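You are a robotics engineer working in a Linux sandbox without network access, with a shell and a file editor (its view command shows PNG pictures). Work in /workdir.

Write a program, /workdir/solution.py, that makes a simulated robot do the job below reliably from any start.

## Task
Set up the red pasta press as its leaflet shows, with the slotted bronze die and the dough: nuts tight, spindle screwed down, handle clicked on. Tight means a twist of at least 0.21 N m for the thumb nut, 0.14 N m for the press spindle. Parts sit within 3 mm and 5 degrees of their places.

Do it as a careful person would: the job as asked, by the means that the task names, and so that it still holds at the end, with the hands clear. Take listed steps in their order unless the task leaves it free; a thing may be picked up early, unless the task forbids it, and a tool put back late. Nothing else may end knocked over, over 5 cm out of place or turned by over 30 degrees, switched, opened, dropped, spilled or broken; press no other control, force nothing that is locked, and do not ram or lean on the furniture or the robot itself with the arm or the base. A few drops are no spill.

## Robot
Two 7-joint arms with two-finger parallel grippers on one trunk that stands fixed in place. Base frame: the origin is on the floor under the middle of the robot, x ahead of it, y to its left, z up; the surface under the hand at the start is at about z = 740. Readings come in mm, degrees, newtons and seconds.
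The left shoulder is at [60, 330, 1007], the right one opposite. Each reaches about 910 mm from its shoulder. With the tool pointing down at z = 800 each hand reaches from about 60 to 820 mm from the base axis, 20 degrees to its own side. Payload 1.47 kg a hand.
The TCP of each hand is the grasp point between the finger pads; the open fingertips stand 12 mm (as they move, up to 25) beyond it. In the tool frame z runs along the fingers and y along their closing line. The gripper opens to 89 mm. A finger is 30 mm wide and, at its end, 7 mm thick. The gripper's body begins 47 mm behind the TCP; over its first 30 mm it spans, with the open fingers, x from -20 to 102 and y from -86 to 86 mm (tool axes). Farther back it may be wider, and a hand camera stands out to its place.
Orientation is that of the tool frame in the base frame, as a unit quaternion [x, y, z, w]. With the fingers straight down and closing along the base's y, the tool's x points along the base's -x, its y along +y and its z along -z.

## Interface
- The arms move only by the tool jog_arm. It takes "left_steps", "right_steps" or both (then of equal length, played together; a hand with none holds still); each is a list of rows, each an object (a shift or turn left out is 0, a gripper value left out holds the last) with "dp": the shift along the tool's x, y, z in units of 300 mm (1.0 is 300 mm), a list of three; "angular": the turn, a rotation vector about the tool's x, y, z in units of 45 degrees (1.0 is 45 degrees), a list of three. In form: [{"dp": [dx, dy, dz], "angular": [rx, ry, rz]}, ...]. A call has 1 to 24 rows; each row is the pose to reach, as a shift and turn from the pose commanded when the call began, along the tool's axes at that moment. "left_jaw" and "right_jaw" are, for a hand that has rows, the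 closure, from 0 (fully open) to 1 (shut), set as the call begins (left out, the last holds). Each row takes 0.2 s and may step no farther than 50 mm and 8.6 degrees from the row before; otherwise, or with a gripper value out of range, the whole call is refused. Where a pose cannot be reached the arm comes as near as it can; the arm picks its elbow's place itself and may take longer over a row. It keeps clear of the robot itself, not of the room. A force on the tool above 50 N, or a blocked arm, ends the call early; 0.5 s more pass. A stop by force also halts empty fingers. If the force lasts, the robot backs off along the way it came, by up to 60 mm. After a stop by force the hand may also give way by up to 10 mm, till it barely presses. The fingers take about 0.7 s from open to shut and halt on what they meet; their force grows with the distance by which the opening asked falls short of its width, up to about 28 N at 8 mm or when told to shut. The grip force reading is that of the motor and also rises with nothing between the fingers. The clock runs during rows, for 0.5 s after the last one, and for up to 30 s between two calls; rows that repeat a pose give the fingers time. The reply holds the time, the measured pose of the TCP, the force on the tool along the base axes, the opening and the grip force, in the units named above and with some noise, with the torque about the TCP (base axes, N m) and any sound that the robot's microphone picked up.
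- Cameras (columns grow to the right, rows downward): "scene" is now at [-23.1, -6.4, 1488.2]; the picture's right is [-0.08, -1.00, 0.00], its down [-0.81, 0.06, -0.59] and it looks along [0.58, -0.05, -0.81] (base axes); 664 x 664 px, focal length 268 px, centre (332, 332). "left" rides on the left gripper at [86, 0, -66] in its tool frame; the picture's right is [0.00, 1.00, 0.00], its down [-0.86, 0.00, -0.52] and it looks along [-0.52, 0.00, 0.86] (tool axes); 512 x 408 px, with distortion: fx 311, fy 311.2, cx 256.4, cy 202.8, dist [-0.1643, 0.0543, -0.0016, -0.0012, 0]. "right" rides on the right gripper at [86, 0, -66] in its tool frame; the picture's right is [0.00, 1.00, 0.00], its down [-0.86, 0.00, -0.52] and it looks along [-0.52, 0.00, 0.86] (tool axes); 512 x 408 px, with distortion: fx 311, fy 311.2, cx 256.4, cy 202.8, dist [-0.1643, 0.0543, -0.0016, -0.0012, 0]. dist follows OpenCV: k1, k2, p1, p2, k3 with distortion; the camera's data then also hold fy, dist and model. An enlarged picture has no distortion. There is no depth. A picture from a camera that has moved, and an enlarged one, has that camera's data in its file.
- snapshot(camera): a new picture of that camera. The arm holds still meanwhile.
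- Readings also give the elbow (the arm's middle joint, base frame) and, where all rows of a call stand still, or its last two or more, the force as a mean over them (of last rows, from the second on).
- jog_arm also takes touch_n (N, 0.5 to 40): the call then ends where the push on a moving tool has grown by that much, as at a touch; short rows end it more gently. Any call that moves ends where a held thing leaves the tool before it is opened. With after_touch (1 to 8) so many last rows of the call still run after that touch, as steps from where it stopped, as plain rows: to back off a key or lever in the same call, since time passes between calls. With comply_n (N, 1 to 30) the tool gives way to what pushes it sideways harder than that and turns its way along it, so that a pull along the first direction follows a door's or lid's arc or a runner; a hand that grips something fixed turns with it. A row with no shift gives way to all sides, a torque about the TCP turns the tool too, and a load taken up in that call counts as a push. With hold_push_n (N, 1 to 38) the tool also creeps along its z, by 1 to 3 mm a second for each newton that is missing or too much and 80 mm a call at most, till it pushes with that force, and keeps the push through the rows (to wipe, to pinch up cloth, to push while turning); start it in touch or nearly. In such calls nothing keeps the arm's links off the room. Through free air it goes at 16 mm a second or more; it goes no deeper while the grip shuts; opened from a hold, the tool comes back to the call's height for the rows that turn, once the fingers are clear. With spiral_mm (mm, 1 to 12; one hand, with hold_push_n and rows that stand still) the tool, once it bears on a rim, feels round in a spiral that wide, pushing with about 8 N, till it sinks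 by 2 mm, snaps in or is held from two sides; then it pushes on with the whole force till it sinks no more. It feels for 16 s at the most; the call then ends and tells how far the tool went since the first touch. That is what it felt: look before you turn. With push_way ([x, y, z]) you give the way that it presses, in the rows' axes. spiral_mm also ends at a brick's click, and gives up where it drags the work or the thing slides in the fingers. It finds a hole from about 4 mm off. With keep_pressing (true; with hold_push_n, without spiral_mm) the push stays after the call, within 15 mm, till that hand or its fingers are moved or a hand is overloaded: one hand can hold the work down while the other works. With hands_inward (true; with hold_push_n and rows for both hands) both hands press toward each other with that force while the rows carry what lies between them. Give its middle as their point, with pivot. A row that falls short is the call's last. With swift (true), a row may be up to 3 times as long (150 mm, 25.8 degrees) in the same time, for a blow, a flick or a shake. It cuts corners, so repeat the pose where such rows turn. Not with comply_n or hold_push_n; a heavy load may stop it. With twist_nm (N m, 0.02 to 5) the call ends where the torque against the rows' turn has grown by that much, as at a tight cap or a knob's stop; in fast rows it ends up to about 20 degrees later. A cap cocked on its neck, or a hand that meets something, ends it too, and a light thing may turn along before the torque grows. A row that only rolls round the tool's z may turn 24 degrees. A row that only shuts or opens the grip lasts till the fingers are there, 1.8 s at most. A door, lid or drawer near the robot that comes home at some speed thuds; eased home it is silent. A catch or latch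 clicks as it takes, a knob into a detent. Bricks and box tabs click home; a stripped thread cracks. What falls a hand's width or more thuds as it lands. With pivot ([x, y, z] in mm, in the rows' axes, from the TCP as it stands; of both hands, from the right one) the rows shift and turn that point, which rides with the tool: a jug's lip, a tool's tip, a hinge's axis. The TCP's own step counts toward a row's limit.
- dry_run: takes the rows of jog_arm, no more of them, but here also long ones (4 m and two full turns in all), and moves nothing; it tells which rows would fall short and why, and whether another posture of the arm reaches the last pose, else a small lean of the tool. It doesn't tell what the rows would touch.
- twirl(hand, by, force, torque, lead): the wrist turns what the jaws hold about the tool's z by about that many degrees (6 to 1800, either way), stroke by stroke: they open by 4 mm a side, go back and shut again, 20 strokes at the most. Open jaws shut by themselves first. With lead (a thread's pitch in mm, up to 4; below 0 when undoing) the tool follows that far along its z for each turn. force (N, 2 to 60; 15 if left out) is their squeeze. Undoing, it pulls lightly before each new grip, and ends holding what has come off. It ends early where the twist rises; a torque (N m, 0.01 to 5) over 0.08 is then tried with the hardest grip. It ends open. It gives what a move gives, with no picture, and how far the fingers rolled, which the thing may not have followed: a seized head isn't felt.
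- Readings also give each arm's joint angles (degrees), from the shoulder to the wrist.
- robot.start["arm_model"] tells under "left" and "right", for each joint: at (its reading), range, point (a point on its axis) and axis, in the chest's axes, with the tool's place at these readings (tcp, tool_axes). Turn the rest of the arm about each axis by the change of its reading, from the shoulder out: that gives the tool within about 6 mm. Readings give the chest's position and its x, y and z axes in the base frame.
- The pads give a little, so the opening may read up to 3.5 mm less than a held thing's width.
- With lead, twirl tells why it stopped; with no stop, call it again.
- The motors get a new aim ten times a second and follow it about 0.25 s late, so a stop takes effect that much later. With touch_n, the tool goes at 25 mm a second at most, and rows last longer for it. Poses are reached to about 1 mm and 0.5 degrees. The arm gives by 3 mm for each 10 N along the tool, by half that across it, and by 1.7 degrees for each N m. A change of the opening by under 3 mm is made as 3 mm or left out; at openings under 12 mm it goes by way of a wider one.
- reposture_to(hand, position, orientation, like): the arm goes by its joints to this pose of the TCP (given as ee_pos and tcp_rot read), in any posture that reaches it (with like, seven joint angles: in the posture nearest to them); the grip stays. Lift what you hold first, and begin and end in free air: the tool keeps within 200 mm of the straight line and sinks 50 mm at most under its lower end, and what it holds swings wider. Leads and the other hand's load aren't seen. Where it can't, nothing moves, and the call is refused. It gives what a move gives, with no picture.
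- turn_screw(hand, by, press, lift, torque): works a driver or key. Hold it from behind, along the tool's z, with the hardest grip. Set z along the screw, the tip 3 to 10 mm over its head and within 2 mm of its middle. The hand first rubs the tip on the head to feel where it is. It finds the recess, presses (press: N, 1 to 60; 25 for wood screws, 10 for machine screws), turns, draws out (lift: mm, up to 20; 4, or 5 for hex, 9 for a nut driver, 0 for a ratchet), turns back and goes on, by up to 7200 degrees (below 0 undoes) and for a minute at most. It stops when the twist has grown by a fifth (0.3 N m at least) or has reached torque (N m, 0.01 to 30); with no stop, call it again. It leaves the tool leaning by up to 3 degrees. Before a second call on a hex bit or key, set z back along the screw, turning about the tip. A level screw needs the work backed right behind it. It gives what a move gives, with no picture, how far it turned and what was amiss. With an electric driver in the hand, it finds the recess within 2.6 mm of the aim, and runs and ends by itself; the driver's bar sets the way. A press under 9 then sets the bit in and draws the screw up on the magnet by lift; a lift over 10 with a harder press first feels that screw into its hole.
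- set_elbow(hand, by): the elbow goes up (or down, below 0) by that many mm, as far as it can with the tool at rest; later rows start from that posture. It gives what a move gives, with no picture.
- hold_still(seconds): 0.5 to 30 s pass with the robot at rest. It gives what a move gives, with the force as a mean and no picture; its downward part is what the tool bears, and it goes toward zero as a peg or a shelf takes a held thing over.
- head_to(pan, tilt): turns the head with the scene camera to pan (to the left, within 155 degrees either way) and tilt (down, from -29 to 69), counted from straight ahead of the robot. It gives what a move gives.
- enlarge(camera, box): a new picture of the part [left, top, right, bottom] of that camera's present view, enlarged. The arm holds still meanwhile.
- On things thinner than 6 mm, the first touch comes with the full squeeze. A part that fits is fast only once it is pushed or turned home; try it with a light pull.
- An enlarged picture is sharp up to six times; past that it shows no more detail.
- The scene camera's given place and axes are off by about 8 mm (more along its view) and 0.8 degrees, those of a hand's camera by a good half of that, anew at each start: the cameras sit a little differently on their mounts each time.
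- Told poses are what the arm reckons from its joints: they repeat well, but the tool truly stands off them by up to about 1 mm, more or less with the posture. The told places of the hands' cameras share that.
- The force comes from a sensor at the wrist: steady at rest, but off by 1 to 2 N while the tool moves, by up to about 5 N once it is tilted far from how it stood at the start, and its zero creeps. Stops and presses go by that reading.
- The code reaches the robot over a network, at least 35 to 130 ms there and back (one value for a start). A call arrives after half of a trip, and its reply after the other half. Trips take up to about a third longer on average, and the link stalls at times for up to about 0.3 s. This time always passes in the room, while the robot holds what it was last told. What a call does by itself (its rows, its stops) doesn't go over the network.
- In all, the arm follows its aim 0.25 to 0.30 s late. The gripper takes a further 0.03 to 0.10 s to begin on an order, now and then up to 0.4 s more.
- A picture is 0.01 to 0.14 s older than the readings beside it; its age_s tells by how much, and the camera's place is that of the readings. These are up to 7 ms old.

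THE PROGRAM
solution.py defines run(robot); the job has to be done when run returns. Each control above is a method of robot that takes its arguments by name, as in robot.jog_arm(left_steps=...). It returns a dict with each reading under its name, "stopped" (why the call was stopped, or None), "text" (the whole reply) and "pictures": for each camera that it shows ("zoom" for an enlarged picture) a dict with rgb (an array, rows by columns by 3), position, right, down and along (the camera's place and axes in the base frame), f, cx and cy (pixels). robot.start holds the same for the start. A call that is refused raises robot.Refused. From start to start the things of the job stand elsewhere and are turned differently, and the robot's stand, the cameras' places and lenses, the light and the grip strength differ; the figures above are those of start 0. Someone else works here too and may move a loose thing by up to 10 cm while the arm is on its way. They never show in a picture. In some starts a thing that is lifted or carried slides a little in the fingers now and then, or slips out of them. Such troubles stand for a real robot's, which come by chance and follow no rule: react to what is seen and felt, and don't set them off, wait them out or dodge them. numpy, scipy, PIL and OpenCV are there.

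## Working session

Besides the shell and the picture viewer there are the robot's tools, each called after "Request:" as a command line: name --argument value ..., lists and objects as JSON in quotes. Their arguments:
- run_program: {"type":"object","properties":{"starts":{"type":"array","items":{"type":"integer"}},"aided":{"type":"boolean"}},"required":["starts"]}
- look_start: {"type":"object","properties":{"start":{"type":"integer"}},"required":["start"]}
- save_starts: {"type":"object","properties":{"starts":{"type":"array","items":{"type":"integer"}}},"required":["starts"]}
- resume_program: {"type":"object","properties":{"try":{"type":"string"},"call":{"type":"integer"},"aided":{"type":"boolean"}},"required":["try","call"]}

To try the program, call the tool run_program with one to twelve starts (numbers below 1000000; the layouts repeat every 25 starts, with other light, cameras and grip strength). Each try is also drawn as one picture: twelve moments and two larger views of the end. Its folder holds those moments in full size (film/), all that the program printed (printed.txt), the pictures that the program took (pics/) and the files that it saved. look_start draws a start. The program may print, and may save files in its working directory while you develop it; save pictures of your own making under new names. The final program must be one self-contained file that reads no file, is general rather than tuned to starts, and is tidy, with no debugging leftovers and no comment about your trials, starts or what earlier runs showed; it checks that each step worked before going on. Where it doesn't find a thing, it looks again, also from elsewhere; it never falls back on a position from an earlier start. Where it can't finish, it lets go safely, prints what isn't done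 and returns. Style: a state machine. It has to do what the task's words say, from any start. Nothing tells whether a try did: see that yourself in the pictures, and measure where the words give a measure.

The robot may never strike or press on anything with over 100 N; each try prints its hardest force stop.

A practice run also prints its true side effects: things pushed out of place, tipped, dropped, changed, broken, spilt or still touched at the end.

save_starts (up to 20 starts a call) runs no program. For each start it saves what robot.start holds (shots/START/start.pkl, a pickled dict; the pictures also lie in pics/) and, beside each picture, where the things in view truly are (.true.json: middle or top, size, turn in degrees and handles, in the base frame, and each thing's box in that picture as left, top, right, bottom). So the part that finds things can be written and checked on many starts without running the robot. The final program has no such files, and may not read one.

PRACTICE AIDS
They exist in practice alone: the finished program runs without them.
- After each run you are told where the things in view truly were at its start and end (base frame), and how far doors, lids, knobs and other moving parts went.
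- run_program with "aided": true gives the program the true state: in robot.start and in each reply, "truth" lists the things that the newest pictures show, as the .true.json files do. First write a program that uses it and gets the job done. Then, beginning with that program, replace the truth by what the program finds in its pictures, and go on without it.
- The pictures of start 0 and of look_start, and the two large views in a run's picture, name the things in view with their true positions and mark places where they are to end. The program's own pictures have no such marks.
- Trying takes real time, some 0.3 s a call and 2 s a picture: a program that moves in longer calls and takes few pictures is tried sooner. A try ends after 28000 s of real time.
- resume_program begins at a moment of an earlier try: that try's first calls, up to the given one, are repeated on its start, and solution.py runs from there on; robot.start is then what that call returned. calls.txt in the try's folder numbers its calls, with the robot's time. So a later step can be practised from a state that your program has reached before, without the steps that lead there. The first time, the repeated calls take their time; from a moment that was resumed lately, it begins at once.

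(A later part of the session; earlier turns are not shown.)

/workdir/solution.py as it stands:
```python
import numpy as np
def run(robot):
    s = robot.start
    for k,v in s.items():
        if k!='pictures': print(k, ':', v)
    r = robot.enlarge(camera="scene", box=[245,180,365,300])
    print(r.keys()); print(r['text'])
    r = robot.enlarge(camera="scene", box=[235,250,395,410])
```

View /tmp/m.png

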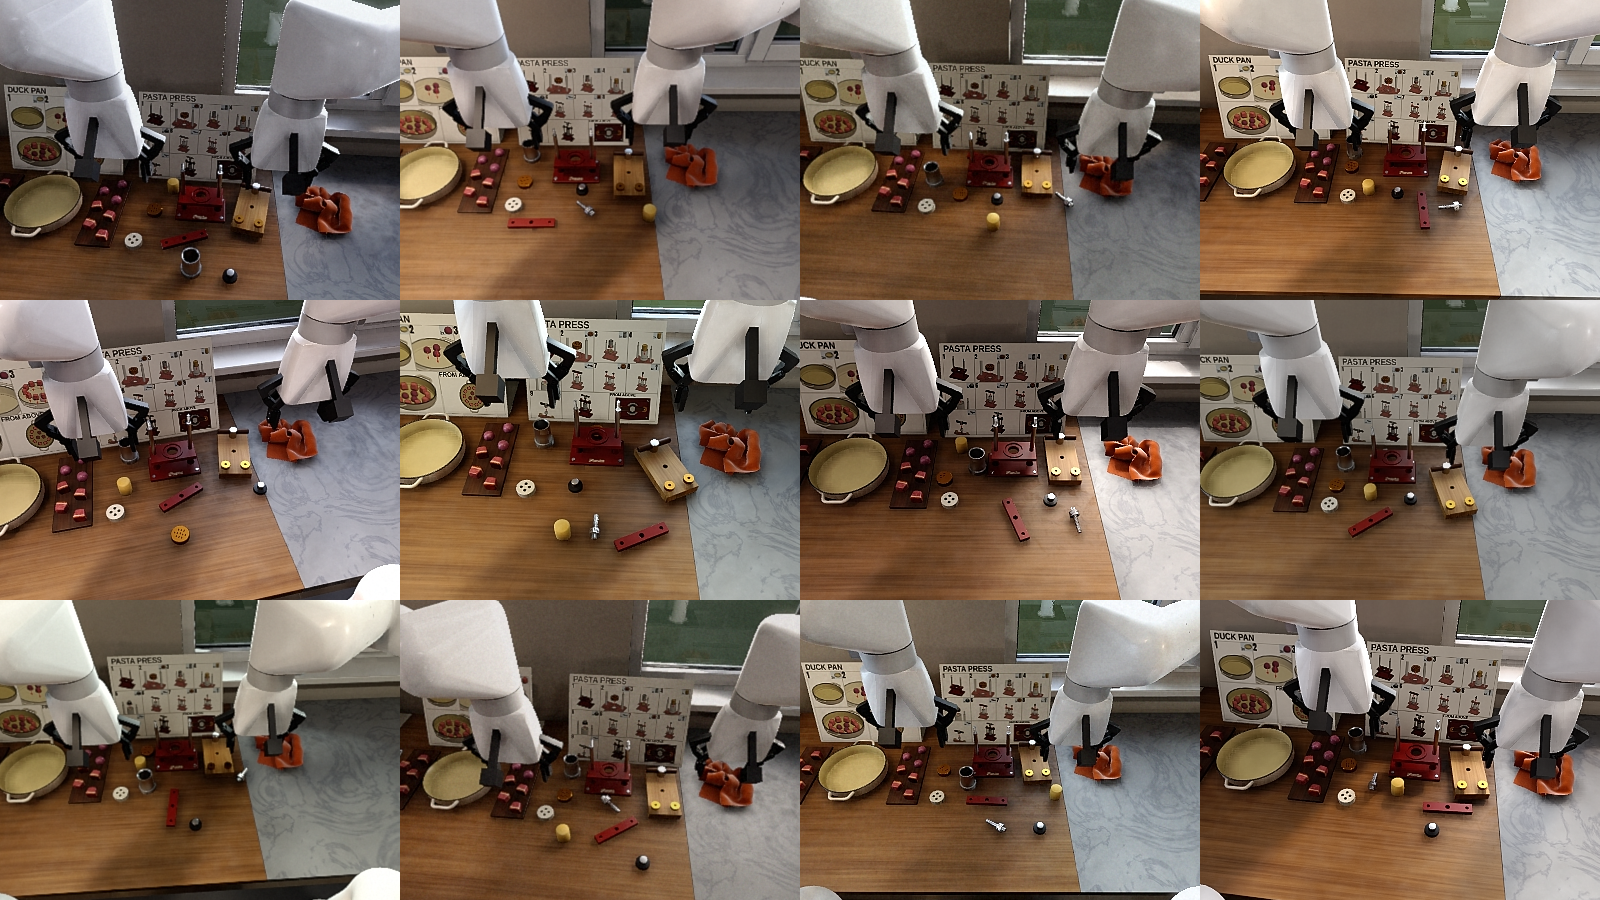

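```bash
mkdir -p /workdir/dev; cd /workdir; cat > dev/lib0.py <<'EOF'
import time, pickle
import numpy as np
from scipy.spatial.transform import Rotation as Rot
np.set_printoptions(precision=2, suppress=True, linewidth=200)
DOWN = np.array([[-1.,0,0],[0,1,0],[0,0,-1]])
def Rz(a): return Rot.from_euler('z',a,degrees=True).as_matrix()
def Ry(a): return Rot.from_euler('y',a,degrees=True).as_matrix()
def Rx(a): return Rot.from_euler('x',a,degrees=True).as_matrix()
def down(yaw=0., pitch=0.): return Rz(yaw)@Ry(-pitch)@DOWN
CAM = np.array([86.,0,-66]); CAMAX=np.array([-0.5168,0,0.8561])
class Arm:
    def __init__(s, robot, side):
        s.r=robot; s.side=side; s.read(robot.start); s.p=s.mp.copy(); s.R=s.mR.copy()
    def read(s, rep):
        s.rep=rep
        s.mp=np.array(rep[s.side+'_ee_pos']); s.mR=Rot.from_quat(rep[s.side+'_tcp_rot']).as_matrix()
        s.f=np.array(rep[s.side+'_force']); s.tq=np.array(rep[s.side+'_torque']); s.w=rep[s.side+'_gripper_width']; s.ff=rep[s.side+'_finger_force']; s.q=np.array(rep[s.side+'_joint angles'])
    def rows(s, p, R, step=45., astep=8., hold=0):
        d=s.R.T@(np.array(p,float)-s.p); rv=Rot.from_matrix(s.R.T@R).as_rotvec(degrees=True)
        n=int(max(1,np.ceil(np.linalg.norm(d)/step),np.ceil(np.linalg.norm(rv)/astep)))
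        return [(d*i/n, rv*i/n) for i in range(1,n+1)]+[(d,rv)]*hold
    def go(s, p=None, R=None, jaw=None, step=45., astep=8., hold=0, quiet=False, **kw):
        p=s.p if p is None else np.array(p,float); R=s.R if R is None else R
        while True:
            rows=s.rows(p,R,step,astep,hold); part=rows[:24]
            a={s.side+'_steps':[{'dp':list(map(float,d/300)),'angular':list(map(float,r/45))} for d,r in part]}
            if jaw is not None: a[s.side+'_jaw']=float(jaw)
            t0=time.time()
            rep=s.r.jog_arm(**a,**kw); s.read(rep)
            d,r=part[-1]
            s.p=s.p+s.R@d; s.R=s.R@Rot.from_rotvec(r,degrees=True).as_matrix()
            if not quiet: s.show('go', 'err',s.mp-s.p, Rot.from_matrix(s.mR@s.R.T).as_rotvec(degrees=True), 'stop',rep['stopped'], list(rep.get('pictures',{}).keys()), '%.1fs'%(time.time()-t0))
            if rep['stopped']:
                s.p=s.mp.copy(); s.R=s.mR.copy(); return rep
            if len(rows)<=24: return rep
    def show(s,*a): print(s.side[0], 't',s.rep['t'],'p',s.mp,'f',s.f,'tq',s.tq,'w',s.w,s.ff,'q',np.round(s.q).astype(int),*a)
    def look(s, target, dist, yaw=0., pitch=0.):
        R=down(yaw,pitch); p=np.array(target,float)-R@CAMAX*dist-R@CAM
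        return s.go(p,R)
def zoom_at(robot, cam, pic, P, half):
    d=np.array(P,float)-np.array(pic['position']); z=d@np.array(pic['along'])
    u=pic['cx']+pic['f']*(d@np.array(pic['right']))/z; v=pic['cy']+pic['f']*(d@np.array(pic['down']))/z
    h=half*pic['f']/z; H,W=pic['rgb'].shape[:2]
    return robot.enlarge(camera=cam, box=[int(max(0,u-h)),int(max(0,v-h)),int(min(W,u+h)),int(min(H,v+h))])
EOF
cat dev/lib0.py - > solution.py <<'EOF'
def run(robot):
    L=Arm(robot,'left'); R=Arm(robot,'right')
    print(robot.start['pictures']['left'].keys())
    r=L.go([330,330,1100]); print(r['text']); print(r.keys())
    r=R.go([330,-330,1100])
    t0=time.time(); s=robot.snapshot(camera='scene'); print(time.time()-t0, s['text']); pic=s['pictures']['scene']
    robot.enlarge(camera="scene", box=[235,185,365,315])
    zoom_at(robot,'scene',pic,[650,0,830],130)
    # leaflet with right hand
    R.look([780,0,900],330,0,35)
    s=robot.snapshot(camera='right'); print(s['text'])
    for b in ([100,60,260,200],[250,60,410,200],[100,190,260,330],[250,190,410,330]):
        s=robot.enlarge(camera='right',box=b); print(s['text'], s['pictures']['zoom']['rgb'].shape, {k:v for k,v in s['pictures']['zoom'].items() if k!='rgb'})
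    R.look([650,20,800],330,0,-28)
    s=robot.snapshot(camera='right'); pic=s['pictures']['right']
    zoom_at(robot,'right',pic,[650,20,800],110)
    s=robot.snapshot(camera='scene')
EOF
```

```text
(no output)
```

Request:
run_program --starts '[0]' --aided true

```text
start 0: the program ran to its end; ended at 9 s after 15 calls; force stops 0; side effects: none; picture: runs/003_start0/film.png
truly, at the start (base frame, mm): slotted bronze die middle [590.0, 172.0, 749.0], turned 7.0 degrees; press barrel middle [673.0, 192.0, 777.0], turned -169.0 degrees; pasta dough middle [717.0, 64.0, 765.0], turned -72.0 degrees; press piston middle [477.0, 146.0, 754.0], turned 152.0 degrees; press bridge middle [377.0, -6.0, 747.0], turned 24.0 degrees; thumb nut middle [566.0, -137.0, 773.0], turned 100.0 degrees; thumb nut middle [577.0, -196.0, 773.0], turned 100.0 degrees; press spindle middle [476.0, -170.0, 752.0], turned -179.0 degrees; press handle middle [709.0, -141.0, 781.0], turned -80.0 degrees; four-hole die middle [495.0, 230.0, 749.0], turned -90.0 degrees; smoked duck chunk middle [499.0, 324.0, 762.0], turned 87.0 degrees; smoked duck chunk middle [573.0, 324.0, 762.0], turned 77.0 degrees; press parts block middle [640.0, -154.0, 758.0], turned -80.0 degrees
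truly, at the end (base frame, mm): slotted bronze die middle [590.0, 172.0, 749.0], turned 7.0 degrees; press barrel middle [673.0, 192.0, 777.0], turned -169.0 degrees; pasta dough middle [717.0, 64.0, 765.0], turned -72.0 degrees; press piston middle [477.0, 146.0, 754.0], turned 152.0 degrees; press bridge middle [377.0, -6.0, 747.0], turned 24.0 degrees; thumb nut middle [566.0, -137.0, 773.0], turned 100.0 degrees; thumb nut middle [577.0, -196.0, 773.0], turned 100.0 degrees; press spindle middle [476.0, -170.0, 752.0], turned -179.0 degrees; press handle middle [709.0, -141.0, 781.0], turned -80.0 degrees; pasta press leaflet middle [865.0, 44.0, 873.0], turned -89.0 degrees; press parts block middle [640.0, -154.0, 758.0], turned -80.0 degrees; smoked duck chunk middle [499.0, 324.0, 762.0], turned 87.0 degrees; four-hole die middle [495.0, 230.0, 749.0], turned -90.0 degrees; smoked duck chunk middle [536.0, 376.0, 762.0], turned -103.0 degrees; halved shallot middle [647.0, 324.0, 760.0], turned 90.0 degrees; smoked duck chunk middle [573.0, 324.0, 762.0], turned 77.0 degrees
 [0.0, 0.3, 0.0]
right_torque: [-0.04, -0.01, 0.0]
right_gripper_width: 88.9
right_finger_force: 0.1
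right_joint angles: [58.5, -24.0, -20.3, 116.0, -8.1, 86.7, -139.8]
right_elbow: [37.1, -403.0, 1295.0]
left joints allow a turn about the tool's z of: [90.0, -360.0]
chest position: [0.1, -0.1, 1007.2]
chest axes: [[1.0, 0.0, 0.0], [0.0, 1.0, 0.0], [0.0, 0.0, 1.0]]
head pan, tilt: [-4.6, 54.2]
dict_keys(['stopped', 'text', 't', 'left_ee_pos', 'left_tcp_rot', 'left_force', 'left_torque', 'left_gripper_width', 'left_finger_force', 'left_joint angles', 'left_elbow', 'right_ee_pos', 'right_tcp_rot', 'right_force', 'right_torque', 'right_gripper_width', 'right_finger_force', 'right_joint angles', 'right_elbow', "left joints allow a turn about the tool's z of", 'chest position', 'chest axes', 'head pan, tilt', 'truth', 'pictures'])
r t 4.2 p [ 329.2 -330.8 1099.5] f [-0.1  0.2  0.3] tq [-0.04 -0.02  0.  ] w 88.9 0.0 q [  48  -49  -28  128  -20   96 -154] go err [-0.8 -0.8 -0.5] [0.11 0.   0.  ] stop None [] 1.0s
0.5524311065673828 taken
r t 7.0 p [ 586.9   -0.3 1029.7] f [0.1 0.3 1.3] tq [-0.03  0.09 -0.02] w 88.9 0.1 q [  57   10  -21  107  -27   39 -125] go err [ 0.34 -0.3   0.84] [-0.04  0.2  -0.25] stop None [] 1.4s
taken
2.73 times; it has an f, cx and cy of its own (410, 512, 3) {'position': array([ 476.7,   -1.2, 1032.6]), 'right': array([0., 1., 0.]), 'down': array([ 0.41, -0.  ,  0.91]), 'along': array([ 0.91, -0.  , -0.41]), 'f': 847.9, 'cx': 479.5, 'cy': 417.1, 'age_s': 0.067}
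2.72 times; it has an f, cx and cy of its own (410, 512, 3) {'position': array([ 477. ,   -1.1, 1033.1]), 'right': array([0., 1., 0.]), 'down': array([ 0.41, -0.  ,  0.91]), 'along': array([ 0.91, -0.  , -0.41]), 'f': 846.3, 'cx': 39.4, 'cy': 417.1, 'age_s': 0.071}
2.74 times; it has an f, cx and cy of its own (410, 512, 3) {'position': array([ 477.2,   -1. , 1033.4]), 'right': array([0., 1., 0.]), 'down': array([ 0.41, -0.  ,  0.91]), 'along': array([ 0.91, -0.  , -0.41]), 'f': 851.0, 'cx': 479.7, 'cy': 36.1, 'age_s': 0.084}
2.73 times; it has an f, cx and cy of its own (410, 512, 3) {'position': array([ 477.2,   -1.1, 1033.4]), 'right': array([0., 1., 0.]), 'down': array([ 0.41, -0.  ,  0.91]), 'along': array([ 0.91, -0.  , -0.41]), 'f': 849.5, 'cx': 39.4, 'cy': 36.0, 'age_s': 0.087}
r t 9.0 p [ 635.7   10.5 1029.9] f [ 0.  -0.3  0.2] tq [ 0.04 -0.02 -0.01] w 88.9 0.0 q [  35   51  -14   32   11   97 -152] go err [-41.3   -9.5   -0.96] [  0.14 -29.15   0.08] stop None [] 1.0s
```

```bash
cd /workdir; ls runs/003_start0/pics; cat runs/003_start0/calls.txt | cut -c1-200; head -c 2500 runs/003_start0/printed.txt; cat runs/003_start0/pics/00[26]*.json
```

```text
000_left.json
000_left.png
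000_right.json
000_right.png
000_scene.json
000_scene.png
003_scene.json
003_scene.png
004_zoom.json
004_zoom.png
005_zoom.json
005_zoom.png
007_right.json
007_right.png
008_zoom.json
008_zoom.png
009_zoom.json
009_zoom.png
010_zoom.json
010_zoom.png
011_zoom.json
011_zoom.png
013_right.json
013_right.png
014_zoom.json
014_zoom.png
015_scene.json
015_scene.png
1 2.4 s jog_arm
2 4.2 s jog_arm
3 4.2 s snapshot
4 4.3 s enlarge
5 4.4 s enlarge
6 7.0 s jog_arm
7 7.1 s snapshot
8 7.2 s enlarge
9 7.2 s enlarge
10 7.3 s enlarge
11 7.4 s enlarge
12 9.0 s jog_arm
13 9.1 s snapshot
14 9.1 s enlarge
15 9.2 s snapshot
dict_keys(['position', 'right', 'down', 'along', 'f', 'cx', 'cy', 'fy', 'dist', 'model', 'age_s', 'rgb'])
l t 2.4 p [ 330.7  329.2 1100.7] f [-0.1  0.   0.3] tq [ 0.   -0.02 -0.01] w 88.9 0.1 q [  38  -45  -22  128  -16   94 -160] go err [ 0.7 -0.8  0.7] [0. 0. 0.] stop None [] 1.3s
t: 2.4
left_ee_pos: [330.7, 329.2, 1100.7]
left_tcp_rot: [0.0, 1.0, 0.0, 0.0]
left_force: [-0.1, 0.0, 0.3]
left_torque: [0.0, -0.02, -0.01]
left_gripper_width: 88.9
left_finger_force: 0.1
left_joint angles: [37.6, -44.8, -22.5, 128.3, -15.7, 94.0, -159.9]
left_elbow: [-63.8, 450.9, 1249.0]
right_ee_pos: [366.0, -138.3, 1104.7]
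right_tcp_rot: [-0.001, 1.0, 0.0, 0.0]
right_force: [0.0, 0.3, 0.0]
right_torque: [-0.04, -0.01, 0.0]
right_gripper_width: 88.9
right_finger_force: 0.1
right_joint angles: [58.5, -24.0, -20.3, 116.0, -8.1, 86.7, -139.8]
right_elbow: [37.1, -403.0, 1295.0]
left joints allow a turn about the tool's z of: [90.0, -360.0]
chest position: [0.1, -0.1, 1007.2]
chest axes: [[1.0, 0.0, 0.0], [0.0, 1.0, 0.0], [0.0, 0.0, 1.0]]
head pan, tilt: [-4.6, 54.2]
dict_keys(['stopped', 'text', 't', 'left_ee_pos', 'left_tcp_rot', 'left_force', 'left_torque', 'left_gripper_width', 'left_finger_force', 'left_joint angles', 'left_elbow', 'right_ee_pos', 'right_tcp_rot', 'right_force', 'right_torque', 'right_gripper_width', 'right_finger_force', 'right_joint angles', 'right_elbow', "left joints allow a turn about the tool's z of", 'chest position', 'chest axes', 'head pan, tilt', 'truth', 'pictures'])
r t 4.2 p [ 329.2 -330.8 1099.5] f [-0.1  0.2  0.3] tq [-0.04 -0.02  0.  ] w 88.9 0.0 q [  48  -49  -28  128  -20   96 -154] go err [-0.8 -0.8 -0.5] [0.11 0.   0.  ] stop None [] 1.0s
0.5524311065673828 taken
r t 7.0 p [ 586.9   -0.3 1029.7] f [0.1 0.3 1.3] tq [-0.03  0.09 -0.02] w 88.9 0.1 q [  57   10  -21  107  -27   39 -125] go err [ 0.34 -0.3   0.84] [-0.04  0.2  -0.25] stop None [] 1.4s
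taken
2.73 times; it has an f, cx and cy of its own (410, 512, 3) {'position': array([ 476.7,   -1.2, 1032.6]), 'right': array([0., 1., 0.]), 'down': array([ 0.41, -0.  ,  0.91]), 'along': array([ 0.91, -0.  , -0.41]), 'f': 847.9, 'cx': 479.5, 'cy': 417.1, 'age_s': 0.067}
2.72 times; it has an f, cx and cy of its own (410, 512, 3) {'position': array([ 477. ,   -1.1, 1033.1]), 'right': array([0., 1., 0.]), 'down': array([ 0.41, -0.  ,  0.91]), 'along': array([ 0.91, -0.  , -0.41]), 'f': 846.3, 'cx': 39.4, 'cy': 417.1, 'age_s': 0.071}
2.74 times; it has an f, cx and cy of its own (410, 512, 3) {'pcat: 'runs/003_start0/pics/00[26]*.json': No such file or directory
```

View /workdir/runs/003_start0/pics/004_zoom.png

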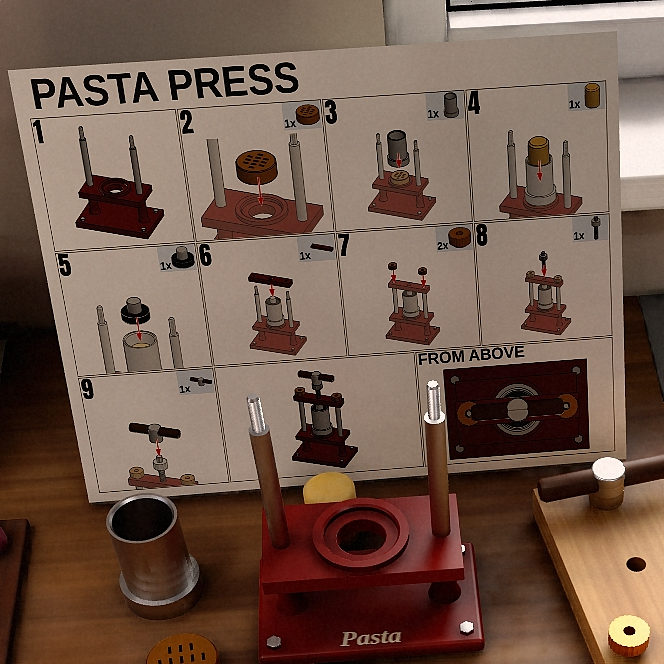

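View /workdir/runs/003_start0/pics/005_zoom.png

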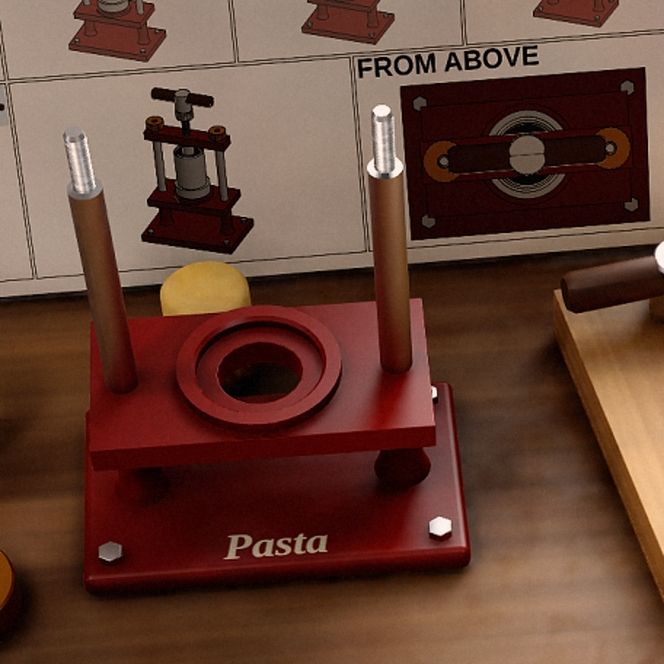

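```bash
cd /workdir; cat > dev/mont.py <<'EOF'
import sys
from PIL import Image
def mont(files, cols, out='/tmp/m.png', w=None, rot=False):
    ims=[Image.open(f).convert('RGB') for f in files]
    if rot: ims=[i.rotate(180) for i in ims]
    if w: ims=[i.resize((w,int(i.height*w/i.width)),Image.LANCZOS) for i in ims]
    cw=max(i.width for i in ims); ch=max(i.height for i in ims)
    W=Image.new('RGB',(cw*cols,ch*((len(ims)+cols-1)//cols)))
    for k,i in enumerate(ims): W.paste(i,((k%cols)*cw,(k//cols)*ch))
    W.save(out)
if __name__=='__main__':
    a=sys.argv[1:]; rot='-r' in a; a=[x for x in a if x!='-r']
    mont(a[2:],int(a[0]),w=int(a[1]) or None,rot=rot)
EOF
cd runs/003_start0/pics; python3 /workdir/dev/mont.py -r 3 0 011_zoom.png 010_zoom.png 007_right.png 009_zoom.png 008_zoom.png 014_zoom.png
```

```text
(no output)
```

View /tmp/m.png

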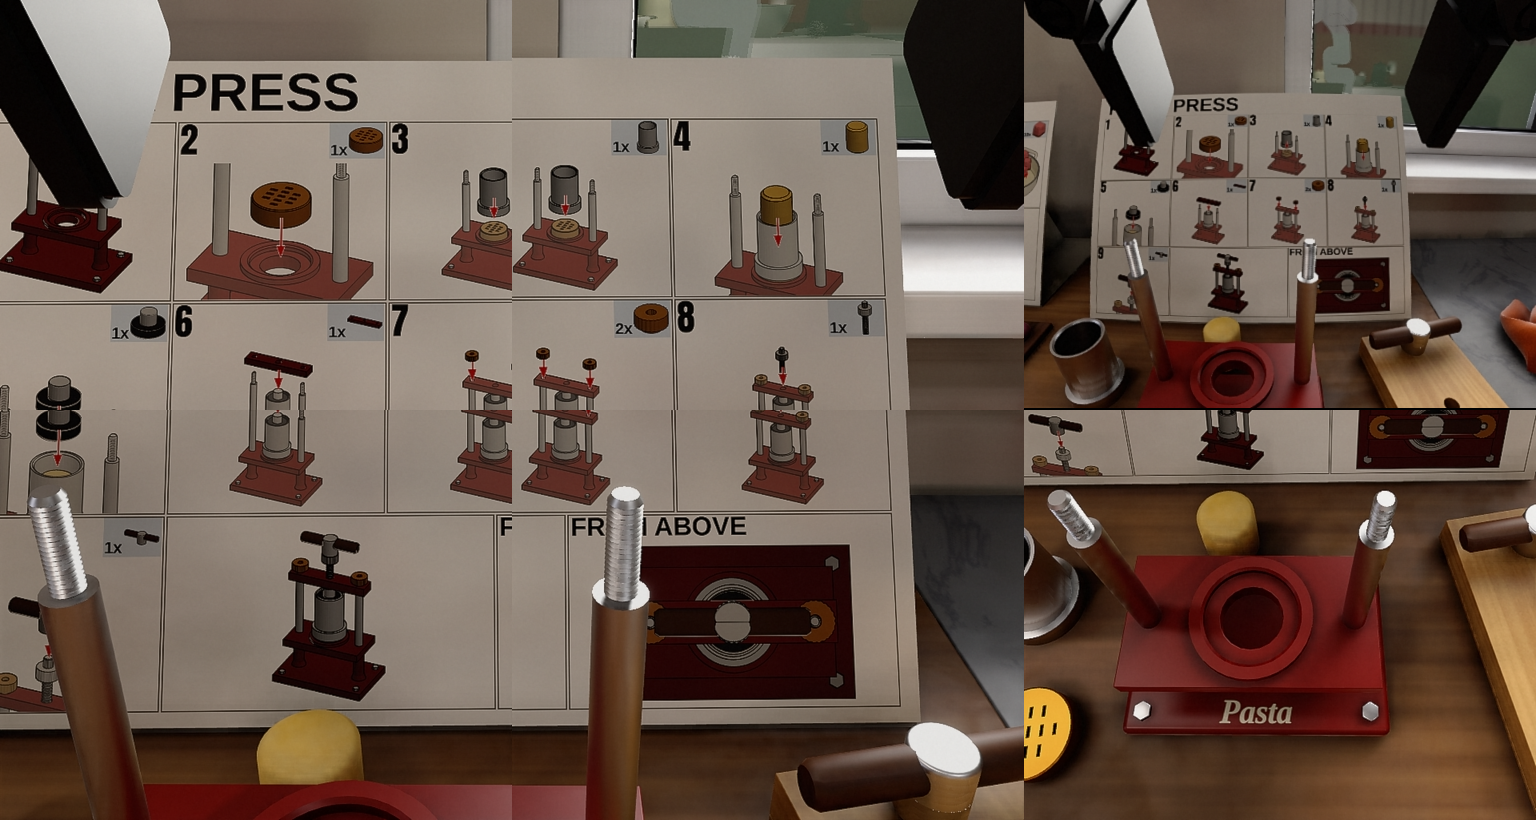

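```bash
cd /workdir; cat dev/lib0.py - > solution.py <<'EOF'
def run(robot):
    L=Arm(robot,'left'); R=Arm(robot,'right')
    def shot(A,P,dist,yaw,pitch,halfs):
        A.look(P,dist,yaw,pitch); robot.hold_still(seconds=0.6)
        pic=robot.snapshot(camera=A.side)['pictures'][A.side]
        for Q,h in halfs: zoom_at(robot,A.side,pic,Q,h)
    L.go([330,330,1100])
    shot(R,[476,-170,752],200,0,-25,[([476,-170,752],50)])
    shot(R,[476,-170,752],230,80,15,[([476,-170,752],50)])
    shot(R,[476,-170,752],230,0,15,[([476,-170,752],50)])
    shot(R,[640,-154,770],280,0,10,[([571,-166,775],50),([709,-141,780],60),([640,-154,776],30)])
    shot(R,[640,-154,770],280,60,10,[([571,-166,775],50),([709,-141,780],60),([640,-154,776],30)])
    shot(R,[377,-6,754],220,0,-25,[([377,-6,754],80)])
    R.go([400,-100,1100],down(0))
    shot(R,[650,20,860],300,0,0,[([650,20,810],70),([650,75,930],30),([650,-35,930],30)])
    shot(R,[650,20,860],300,60,10,[([650,20,810],70),([650,75,930],30),([650,-35,930],30)])
    R.go([450,-330,1100],down(0))
    shot(L,[650,20,860],300,-60,10,[([650,20,810],70),([650,75,930],30),([650,-35,930],30)])
    shot(L,[600,170,760],280,0,10,[([590,172,749],35),([673,192,777],55),([477,146,754],35)])
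    # the gripper seen by the other hand
    L.go([450,250,1100],down(0))
    R.go([500,-150,1000],down(0))
    L.go([500,250,1050],down(-90,55)); robot.hold_still(seconds=0.6)
    robot.snapshot(camera='left')
    pic=robot.snapshot(camera='left')['pictures']['left']
    zoom_at(robot,'left',pic,[480,-150,1090],130)
    R.go([500,-150,1000],down(90));robot.hold_still(seconds=0.6)
    zoom_at(robot,'left',pic,[500,-150,1090],130)
    R.go(jaw=1-50/89,hold=4)
    zoom_at(robot,'left',pic,[500,-150,1090],130)
    R.go(jaw=1-25/89,hold=4)
    zoom_at(robot,'left',pic,[500,-150,1090],130)
    R.go(jaw=1,hold=4)
    zoom_at(robot,'left',pic,[500,-150,1090],130)
EOF
```

```text
(no output)
```

Request:
run_program --starts '[0]'

```text
start 0: the program ran to its end; ended at 62 s after 71 calls; force stops 0; side effects: none; picture: runs/004_start0/film.png
truly, at the start (base frame, mm): slotted bronze die middle [590.0, 172.0, 749.0], turned 7.0 degrees; press barrel middle [673.0, 192.0, 777.0], turned -169.0 degrees; pasta dough middle [717.0, 64.0, 765.0], turned -72.0 degrees; press piston middle [477.0, 146.0, 754.0], turned 152.0 degrees; press bridge middle [377.0, -6.0, 747.0], turned 24.0 degrees; thumb nut middle [566.0, -137.0, 773.0], turned 100.0 degrees; thumb nut middle [577.0, -196.0, 773.0], turned 100.0 degrees; press spindle middle [476.0, -170.0, 752.0], turned -179.0 degrees; press handle middle [709.0, -141.0, 781.0], turned -80.0 degrees; four-hole die middle [495.0, 230.0, 749.0], turned -90.0 degrees; smoked duck chunk middle [499.0, 324.0, 762.0], turned 87.0 degrees; smoked duck chunk middle [573.0, 324.0, 762.0], turned 77.0 degrees; press parts block middle [640.0, -154.0, 758.0], turned -80.0 degrees
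truly, at the end (base frame, mm): slotted bronze die middle [590.0, 172.0, 749.0], turned 7.0 degrees; press barrel middle [673.0, 192.0, 777.0], turned -169.0 degrees; pasta dough middle [717.0, 64.0, 765.0], turned -72.0 degrees; press piston middle [477.0, 146.0, 754.0], turned 152.0 degrees; press bridge middle [377.0, -6.0, 747.0], turned 24.0 degrees; thumb nut middle [566.0, -137.0, 773.0], turned 100.0 degrees; thumb nut middle [577.0, -196.0, 773.0], turned 100.0 degrees; press spindle middle [476.0, -170.0, 752.0], turned -179.0 degrees; press handle middle [709.0, -141.0, 781.0], turned -80.0 degrees; smoked duck chunk middle [499.0, 324.0, 762.0], turned 87.0 degrees; four-hole die middle [495.0, 230.0, 749.0], turned -90.0 degrees; press parts block middle [640.0, -154.0, 758.0], turned -80.0 degrees; smoked duck chunk middle [573.0, 324.0, 762.0], turned 77.0 degrees; smoked duck chunk middle [536.0, 376.0, 762.0], turned -103.0 degrees; smoked duck chunk middle [610.0, 376.0, 762.0], turned 104.0 degrees; halved shallot middle [647.0, 324.0, 760.0], turned 90.0 degrees
18.56] stop None [] 1.5s
r t 25.7 p [ 492.6  -50.2 1081.5] f [ 0.2  0.2 -0.1] tq [-0.05  0.01  0.  ] w 88.9 0.1 q [-12  64 111  68 -64 126 -91] go err [ 92.6  49.8 -18.5] [ -6.8    8.19 -18.91] stop None [] 1.1s
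r t 27.2 p [ 587.4  -26.4 1039.5] f [ 0.3 -0.1  0.4] tq [ 0.01  0.03 -0.01] w 88.9 0.1 q [  19   63   89   19  -77  125 -120] go err [  6.44 -46.4  -11.33] [ -6.8    8.07 -18.8 ] stop None [] 1.0s
r t 30.9 p [ 575.2 -116.3 1035.4] f [ 0.1 -0.1  0.4] tq [0.02 0.01 0.01] w 88.9 0.0 q [ -28   68  108   79  -68  110 -162] go err [-24.24 -48.72  -0.54] [ -6.47   8.04 -18.55] stop None [] 1.4s
r t 34.6 p [ 363.  -307.9 1151.2] f [-0.1  0.1  0.5] tq [-0.01 -0.02  0.01] w 88.9 0.1 q [ -72   60  136  102  -39  129 -103] go err [-87.   22.1  51.2] [ -6.68   7.72 -18.55] stop None [] 1.3s
l t 37.7 p [ 587.8  118.1 1038.9] f [ 0.1 -0.1  0.1] tq [0.01 0.02 0.  ] w 88.9 0.1 q [ 152  -85  -54   87  -86  116 -175] go err [-11.64  10.52   2.96] [0.38 0.51 2.89] stop None [] 2.0s
l t 42.2 p [497.4 176.  924.3] f [0.1 0.4 0.2] tq [-0.07  0.01 -0.01] w 88.9 0.1 q [ 132  -98  -61  124  -91  116 -105] go err [-14.62   6.     3.42] [0.23 0.36 2.67] stop None [] 1.7s
l t 45.2 p [ 432.6  252.2 1104.5] f [ 0.  -0.2 -0.2] tq [0.02 0.01 0.01] w 88.9 0.0 q [ 132  -82  -41  104  -62  134 -105] go err [-17.4   2.2   4.5] [-0.    0.46  2.64] stop None [] 1.0s
r t 46.8 p [ 451.  -164.9 1022.6] f [0.4 0.4 0.5] tq [-0.05  0.04 -0.01] w 88.9 0.1 q [-49  58 110 104 -48 108 -97] go err [-49.  -14.9  22.6] [ -6.8    8.07 -18.8 ] stop None [] 1.0s
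l t 49.4 p [ 467.9  254.1 1069.5] f [-0.1  0.5  0.3] tq [-0.03 -0.02  0.  ] w 88.9 0.0 q [ 119 -116  -37  125  -71  107 -176] go err [-32.1   4.1  19.5] [12.69 13.22 26.81] stop None [] 1.7s
r t 54.0 p [ 450.8 -164.9 1023.2] f [ 0.  -0.1  0.4] tq [ 0.01 -0.01  0.  ] w 88.9 0.0 q [ -38   79  122  101  -62  126 -175] go err [-49.2 -14.9  23.2] [ -6.6    8.23 -18.83] stop None [] 1.7s
r t 57.3 p [ 450.9 -164.9 1023.1] f [0.1 0.1 0.2] tq [-0.02  0.02  0.  ] w 50.2 0.0 q [ -38   78  122  101  -62  126 -175] go err [-49.1 -14.9  23.1] [ -6.68   8.15 -18.9 ] stop None [] 1.0s
r t 59.4 p [ 450.9 -164.9 1023.1] f [0.1 0.  0.3] tq [-0.01  0.02  0.  ] w 24.7 0.1 q [ -38   78  122  101  -62  126 -175] go err [-49.1 -14.9  23.1] [ -6.68   8.15 -18.9 ] stop None [] 1.1s
r t 61.5 p [ 450.8 -164.9 1023.1] f [0.2 0.1 0.2] tq [-0.02  0.03  0.  ] w 0.0 22.8 q [ -38   78  122  101  -62  126 -175] go err [-49.2 -14.9  23.1] [ -6.68   8.15 -18.9 ] stop None [] 1.4s
```

```bash
cd /workdir; head -8 runs/004_start0/printed.txt | cut -c1-220; cd runs/004_start0/pics; ls *.png | tr '\n' ' '; python3 /workdir/dev/mont.py -r 3 0 005_zoom.png 009_zoom.png 013_zoom.png 017_zoom.png 018_zoom.png 019_zoom.png
```

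```text
l t 2.4 p [ 330.9  329.  1099.9] f [-0.2  0.1  0.4] tq [-0.02 -0.03  0.01] w 88.9 0.1 q [  38  -45  -22  128  -16   94 -160] go err [ 0.9 -1.  -0.1] [0. 0. 0.] stop None [] 1.6s
r t 4.6 p [ 504.1 -170.2  854. ] f [0.  0.1 0.1] tq [0.01 0.   0.  ] w 88.9 0.0 q [  40   30  -29   98   19   81 -176] go err [-0.63 -0.2  -0.7 ] [0.02 0.18 0.11] stop None [] 1.5s
r t 8.5 p [ 475.1 -219.6  866.3] f [ 0.1  0.2 -0.1] tq [-0.03  0.01  0.  ] w 88.9 0.0 q [ -61  105  112  127  -84  110 -176] go err [10.5  15.03 -3.64] [ -6.48   8.06 -18.81] stop None [] 1.5s
r t 12.4 p [ 443.3 -141.3  864. ] f [ 0.2 -0.2  0.4] tq [ 0.03  0.04 -0.02] w 88.9 0.2 q [-44  86 106 127 -84 110 -79] go err [32.92 28.7  -5.94] [ -6.78   8.28 -19.14] stop None [] 1.6s
r t 15.1 p [ 590.8 -165.7  904.8] f [0.1 0.5 0.1] tq [-0.07  0.03  0.  ] w 88.9 0.1 q [ -33   82  105   93  -86  112 -102] go err [ 38.78 -11.7  -26.08] [ -7.03   8.29 -18.78] stop None [] 0.9s
r t 18.7 p [ 608.8 -252.5  910.3] f [-0.1  0.1  0.2] tq [-0.01 -0.01  0.  ] w 88.9 0.0 q [ -46   88  110   94  -84  110 -171] go err [ 12.79 -22.31 -20.58] [ -6.52   8.16 -18.76] stop None [] 1.3s
r t 22.6 p [489.6  16.3 848.4] f [0.  0.  0.3] tq [ 0.01 -0.03  0.  ] w 88.9 0.1 q [ -8  90 100  67 -62 112 -92] go err [ 86.    22.3  -28.18] [ -6.83   8.07 -18.56] stop None [] 1.5s
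r t 25.7 p [ 492.6  -50.2 1081.5] f [ 0.2  0.2 -0.1] tq [-0.05  0.01  0.  ] w 88.9 0.1 q [-12  64 111  68 -64 126 -91] go err [ 92.6  49.8 -18.5] [ -6.8    8.19 -18.91] stop None [] 1.1s
000_left.png 000_right.png 000_scene.png 005_right.png 006_zoom.png 009_right.png 010_zoom.png 014_right.png 015_zoom.png 018_right.png 019_zoom.png 020_zoom.png 021_zoom.png 025_right.png 026_zoom.png 027_zoom.png 028_zoom.png 032_right.png 033_zoom.png 037_right.png 038_zoom.png 039_zoom.png 040_zoom.png 044_right.png 045_zoom.png 046_zoom.png 047_zoom.png 052_left.png 053_zoom.png 054_zoom.png 055_zoom.png 059_left.png 060_zoom.png 061_zoom.png 062_zoom.png 068_left.png 069_left.png 070_zoom.png 074_zoom.png 076_zoom.png 078_zoom.png 081_zoom.png Traceback (most recent call last):
  File "/workdir/dev/mont.py", line 13, in <module>
    mont(a[2:],int(a[0]),w=int(a[1]) or None,rot=rot)
    ~~~~^^^^^^^^^^^^^^^^^^^^^^^^^^^^^^^^^^^^^^^^^^^^^
  File "/workdir/dev/mont.py", line 4, in mont
    ims=[Image.open(f).convert('RGB') for f in files]
         ~~~~~~~~~~^^^
    fp = builtins.open(filename, "rb")
FileNotFoundError: [Errno 2] No such file or directory: '005_zoom.png'
```

View /tmp/m.png

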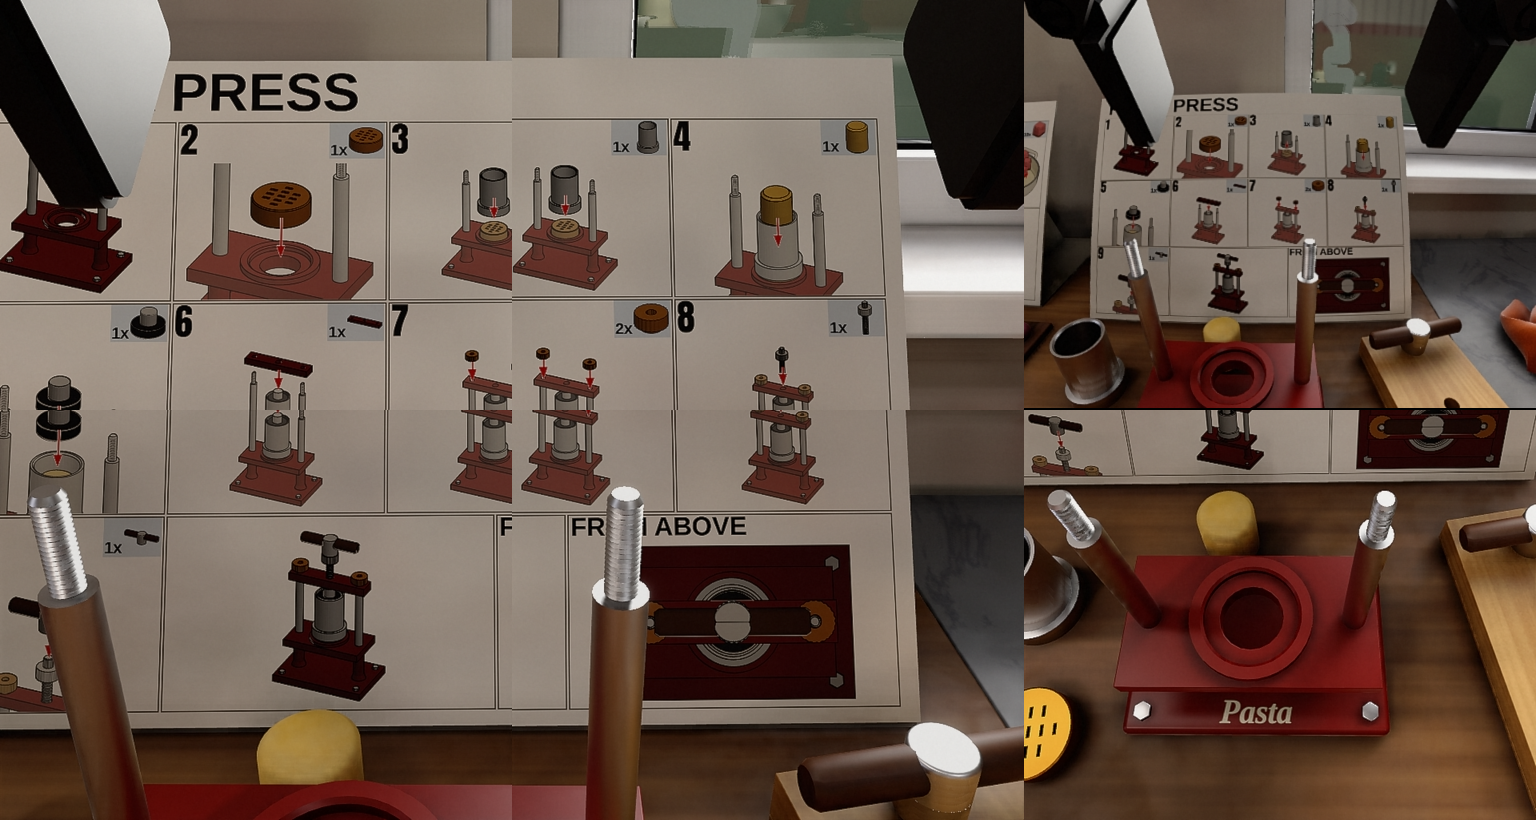

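```bash
cd /workdir/runs/004_start0/pics; python3 /workdir/dev/mont.py -r 3 0 006_zoom.png 010_zoom.png 015_zoom.png 019_zoom.png 020_zoom.png 021_zoom.png 026_zoom.png 027_zoom.png 033_zoom.png; cp /tmp/m.png /tmp/m1.png;  python3 /workdir/dev/mont.py -r 3 0 038_zoom.png 039_zoom.png 053_zoom.png 060_zoom.png 061_zoom.png 062_zoom.png 070_zoom.png 074_zoom.png 078_zoom.png
```

```text
(no output)
```

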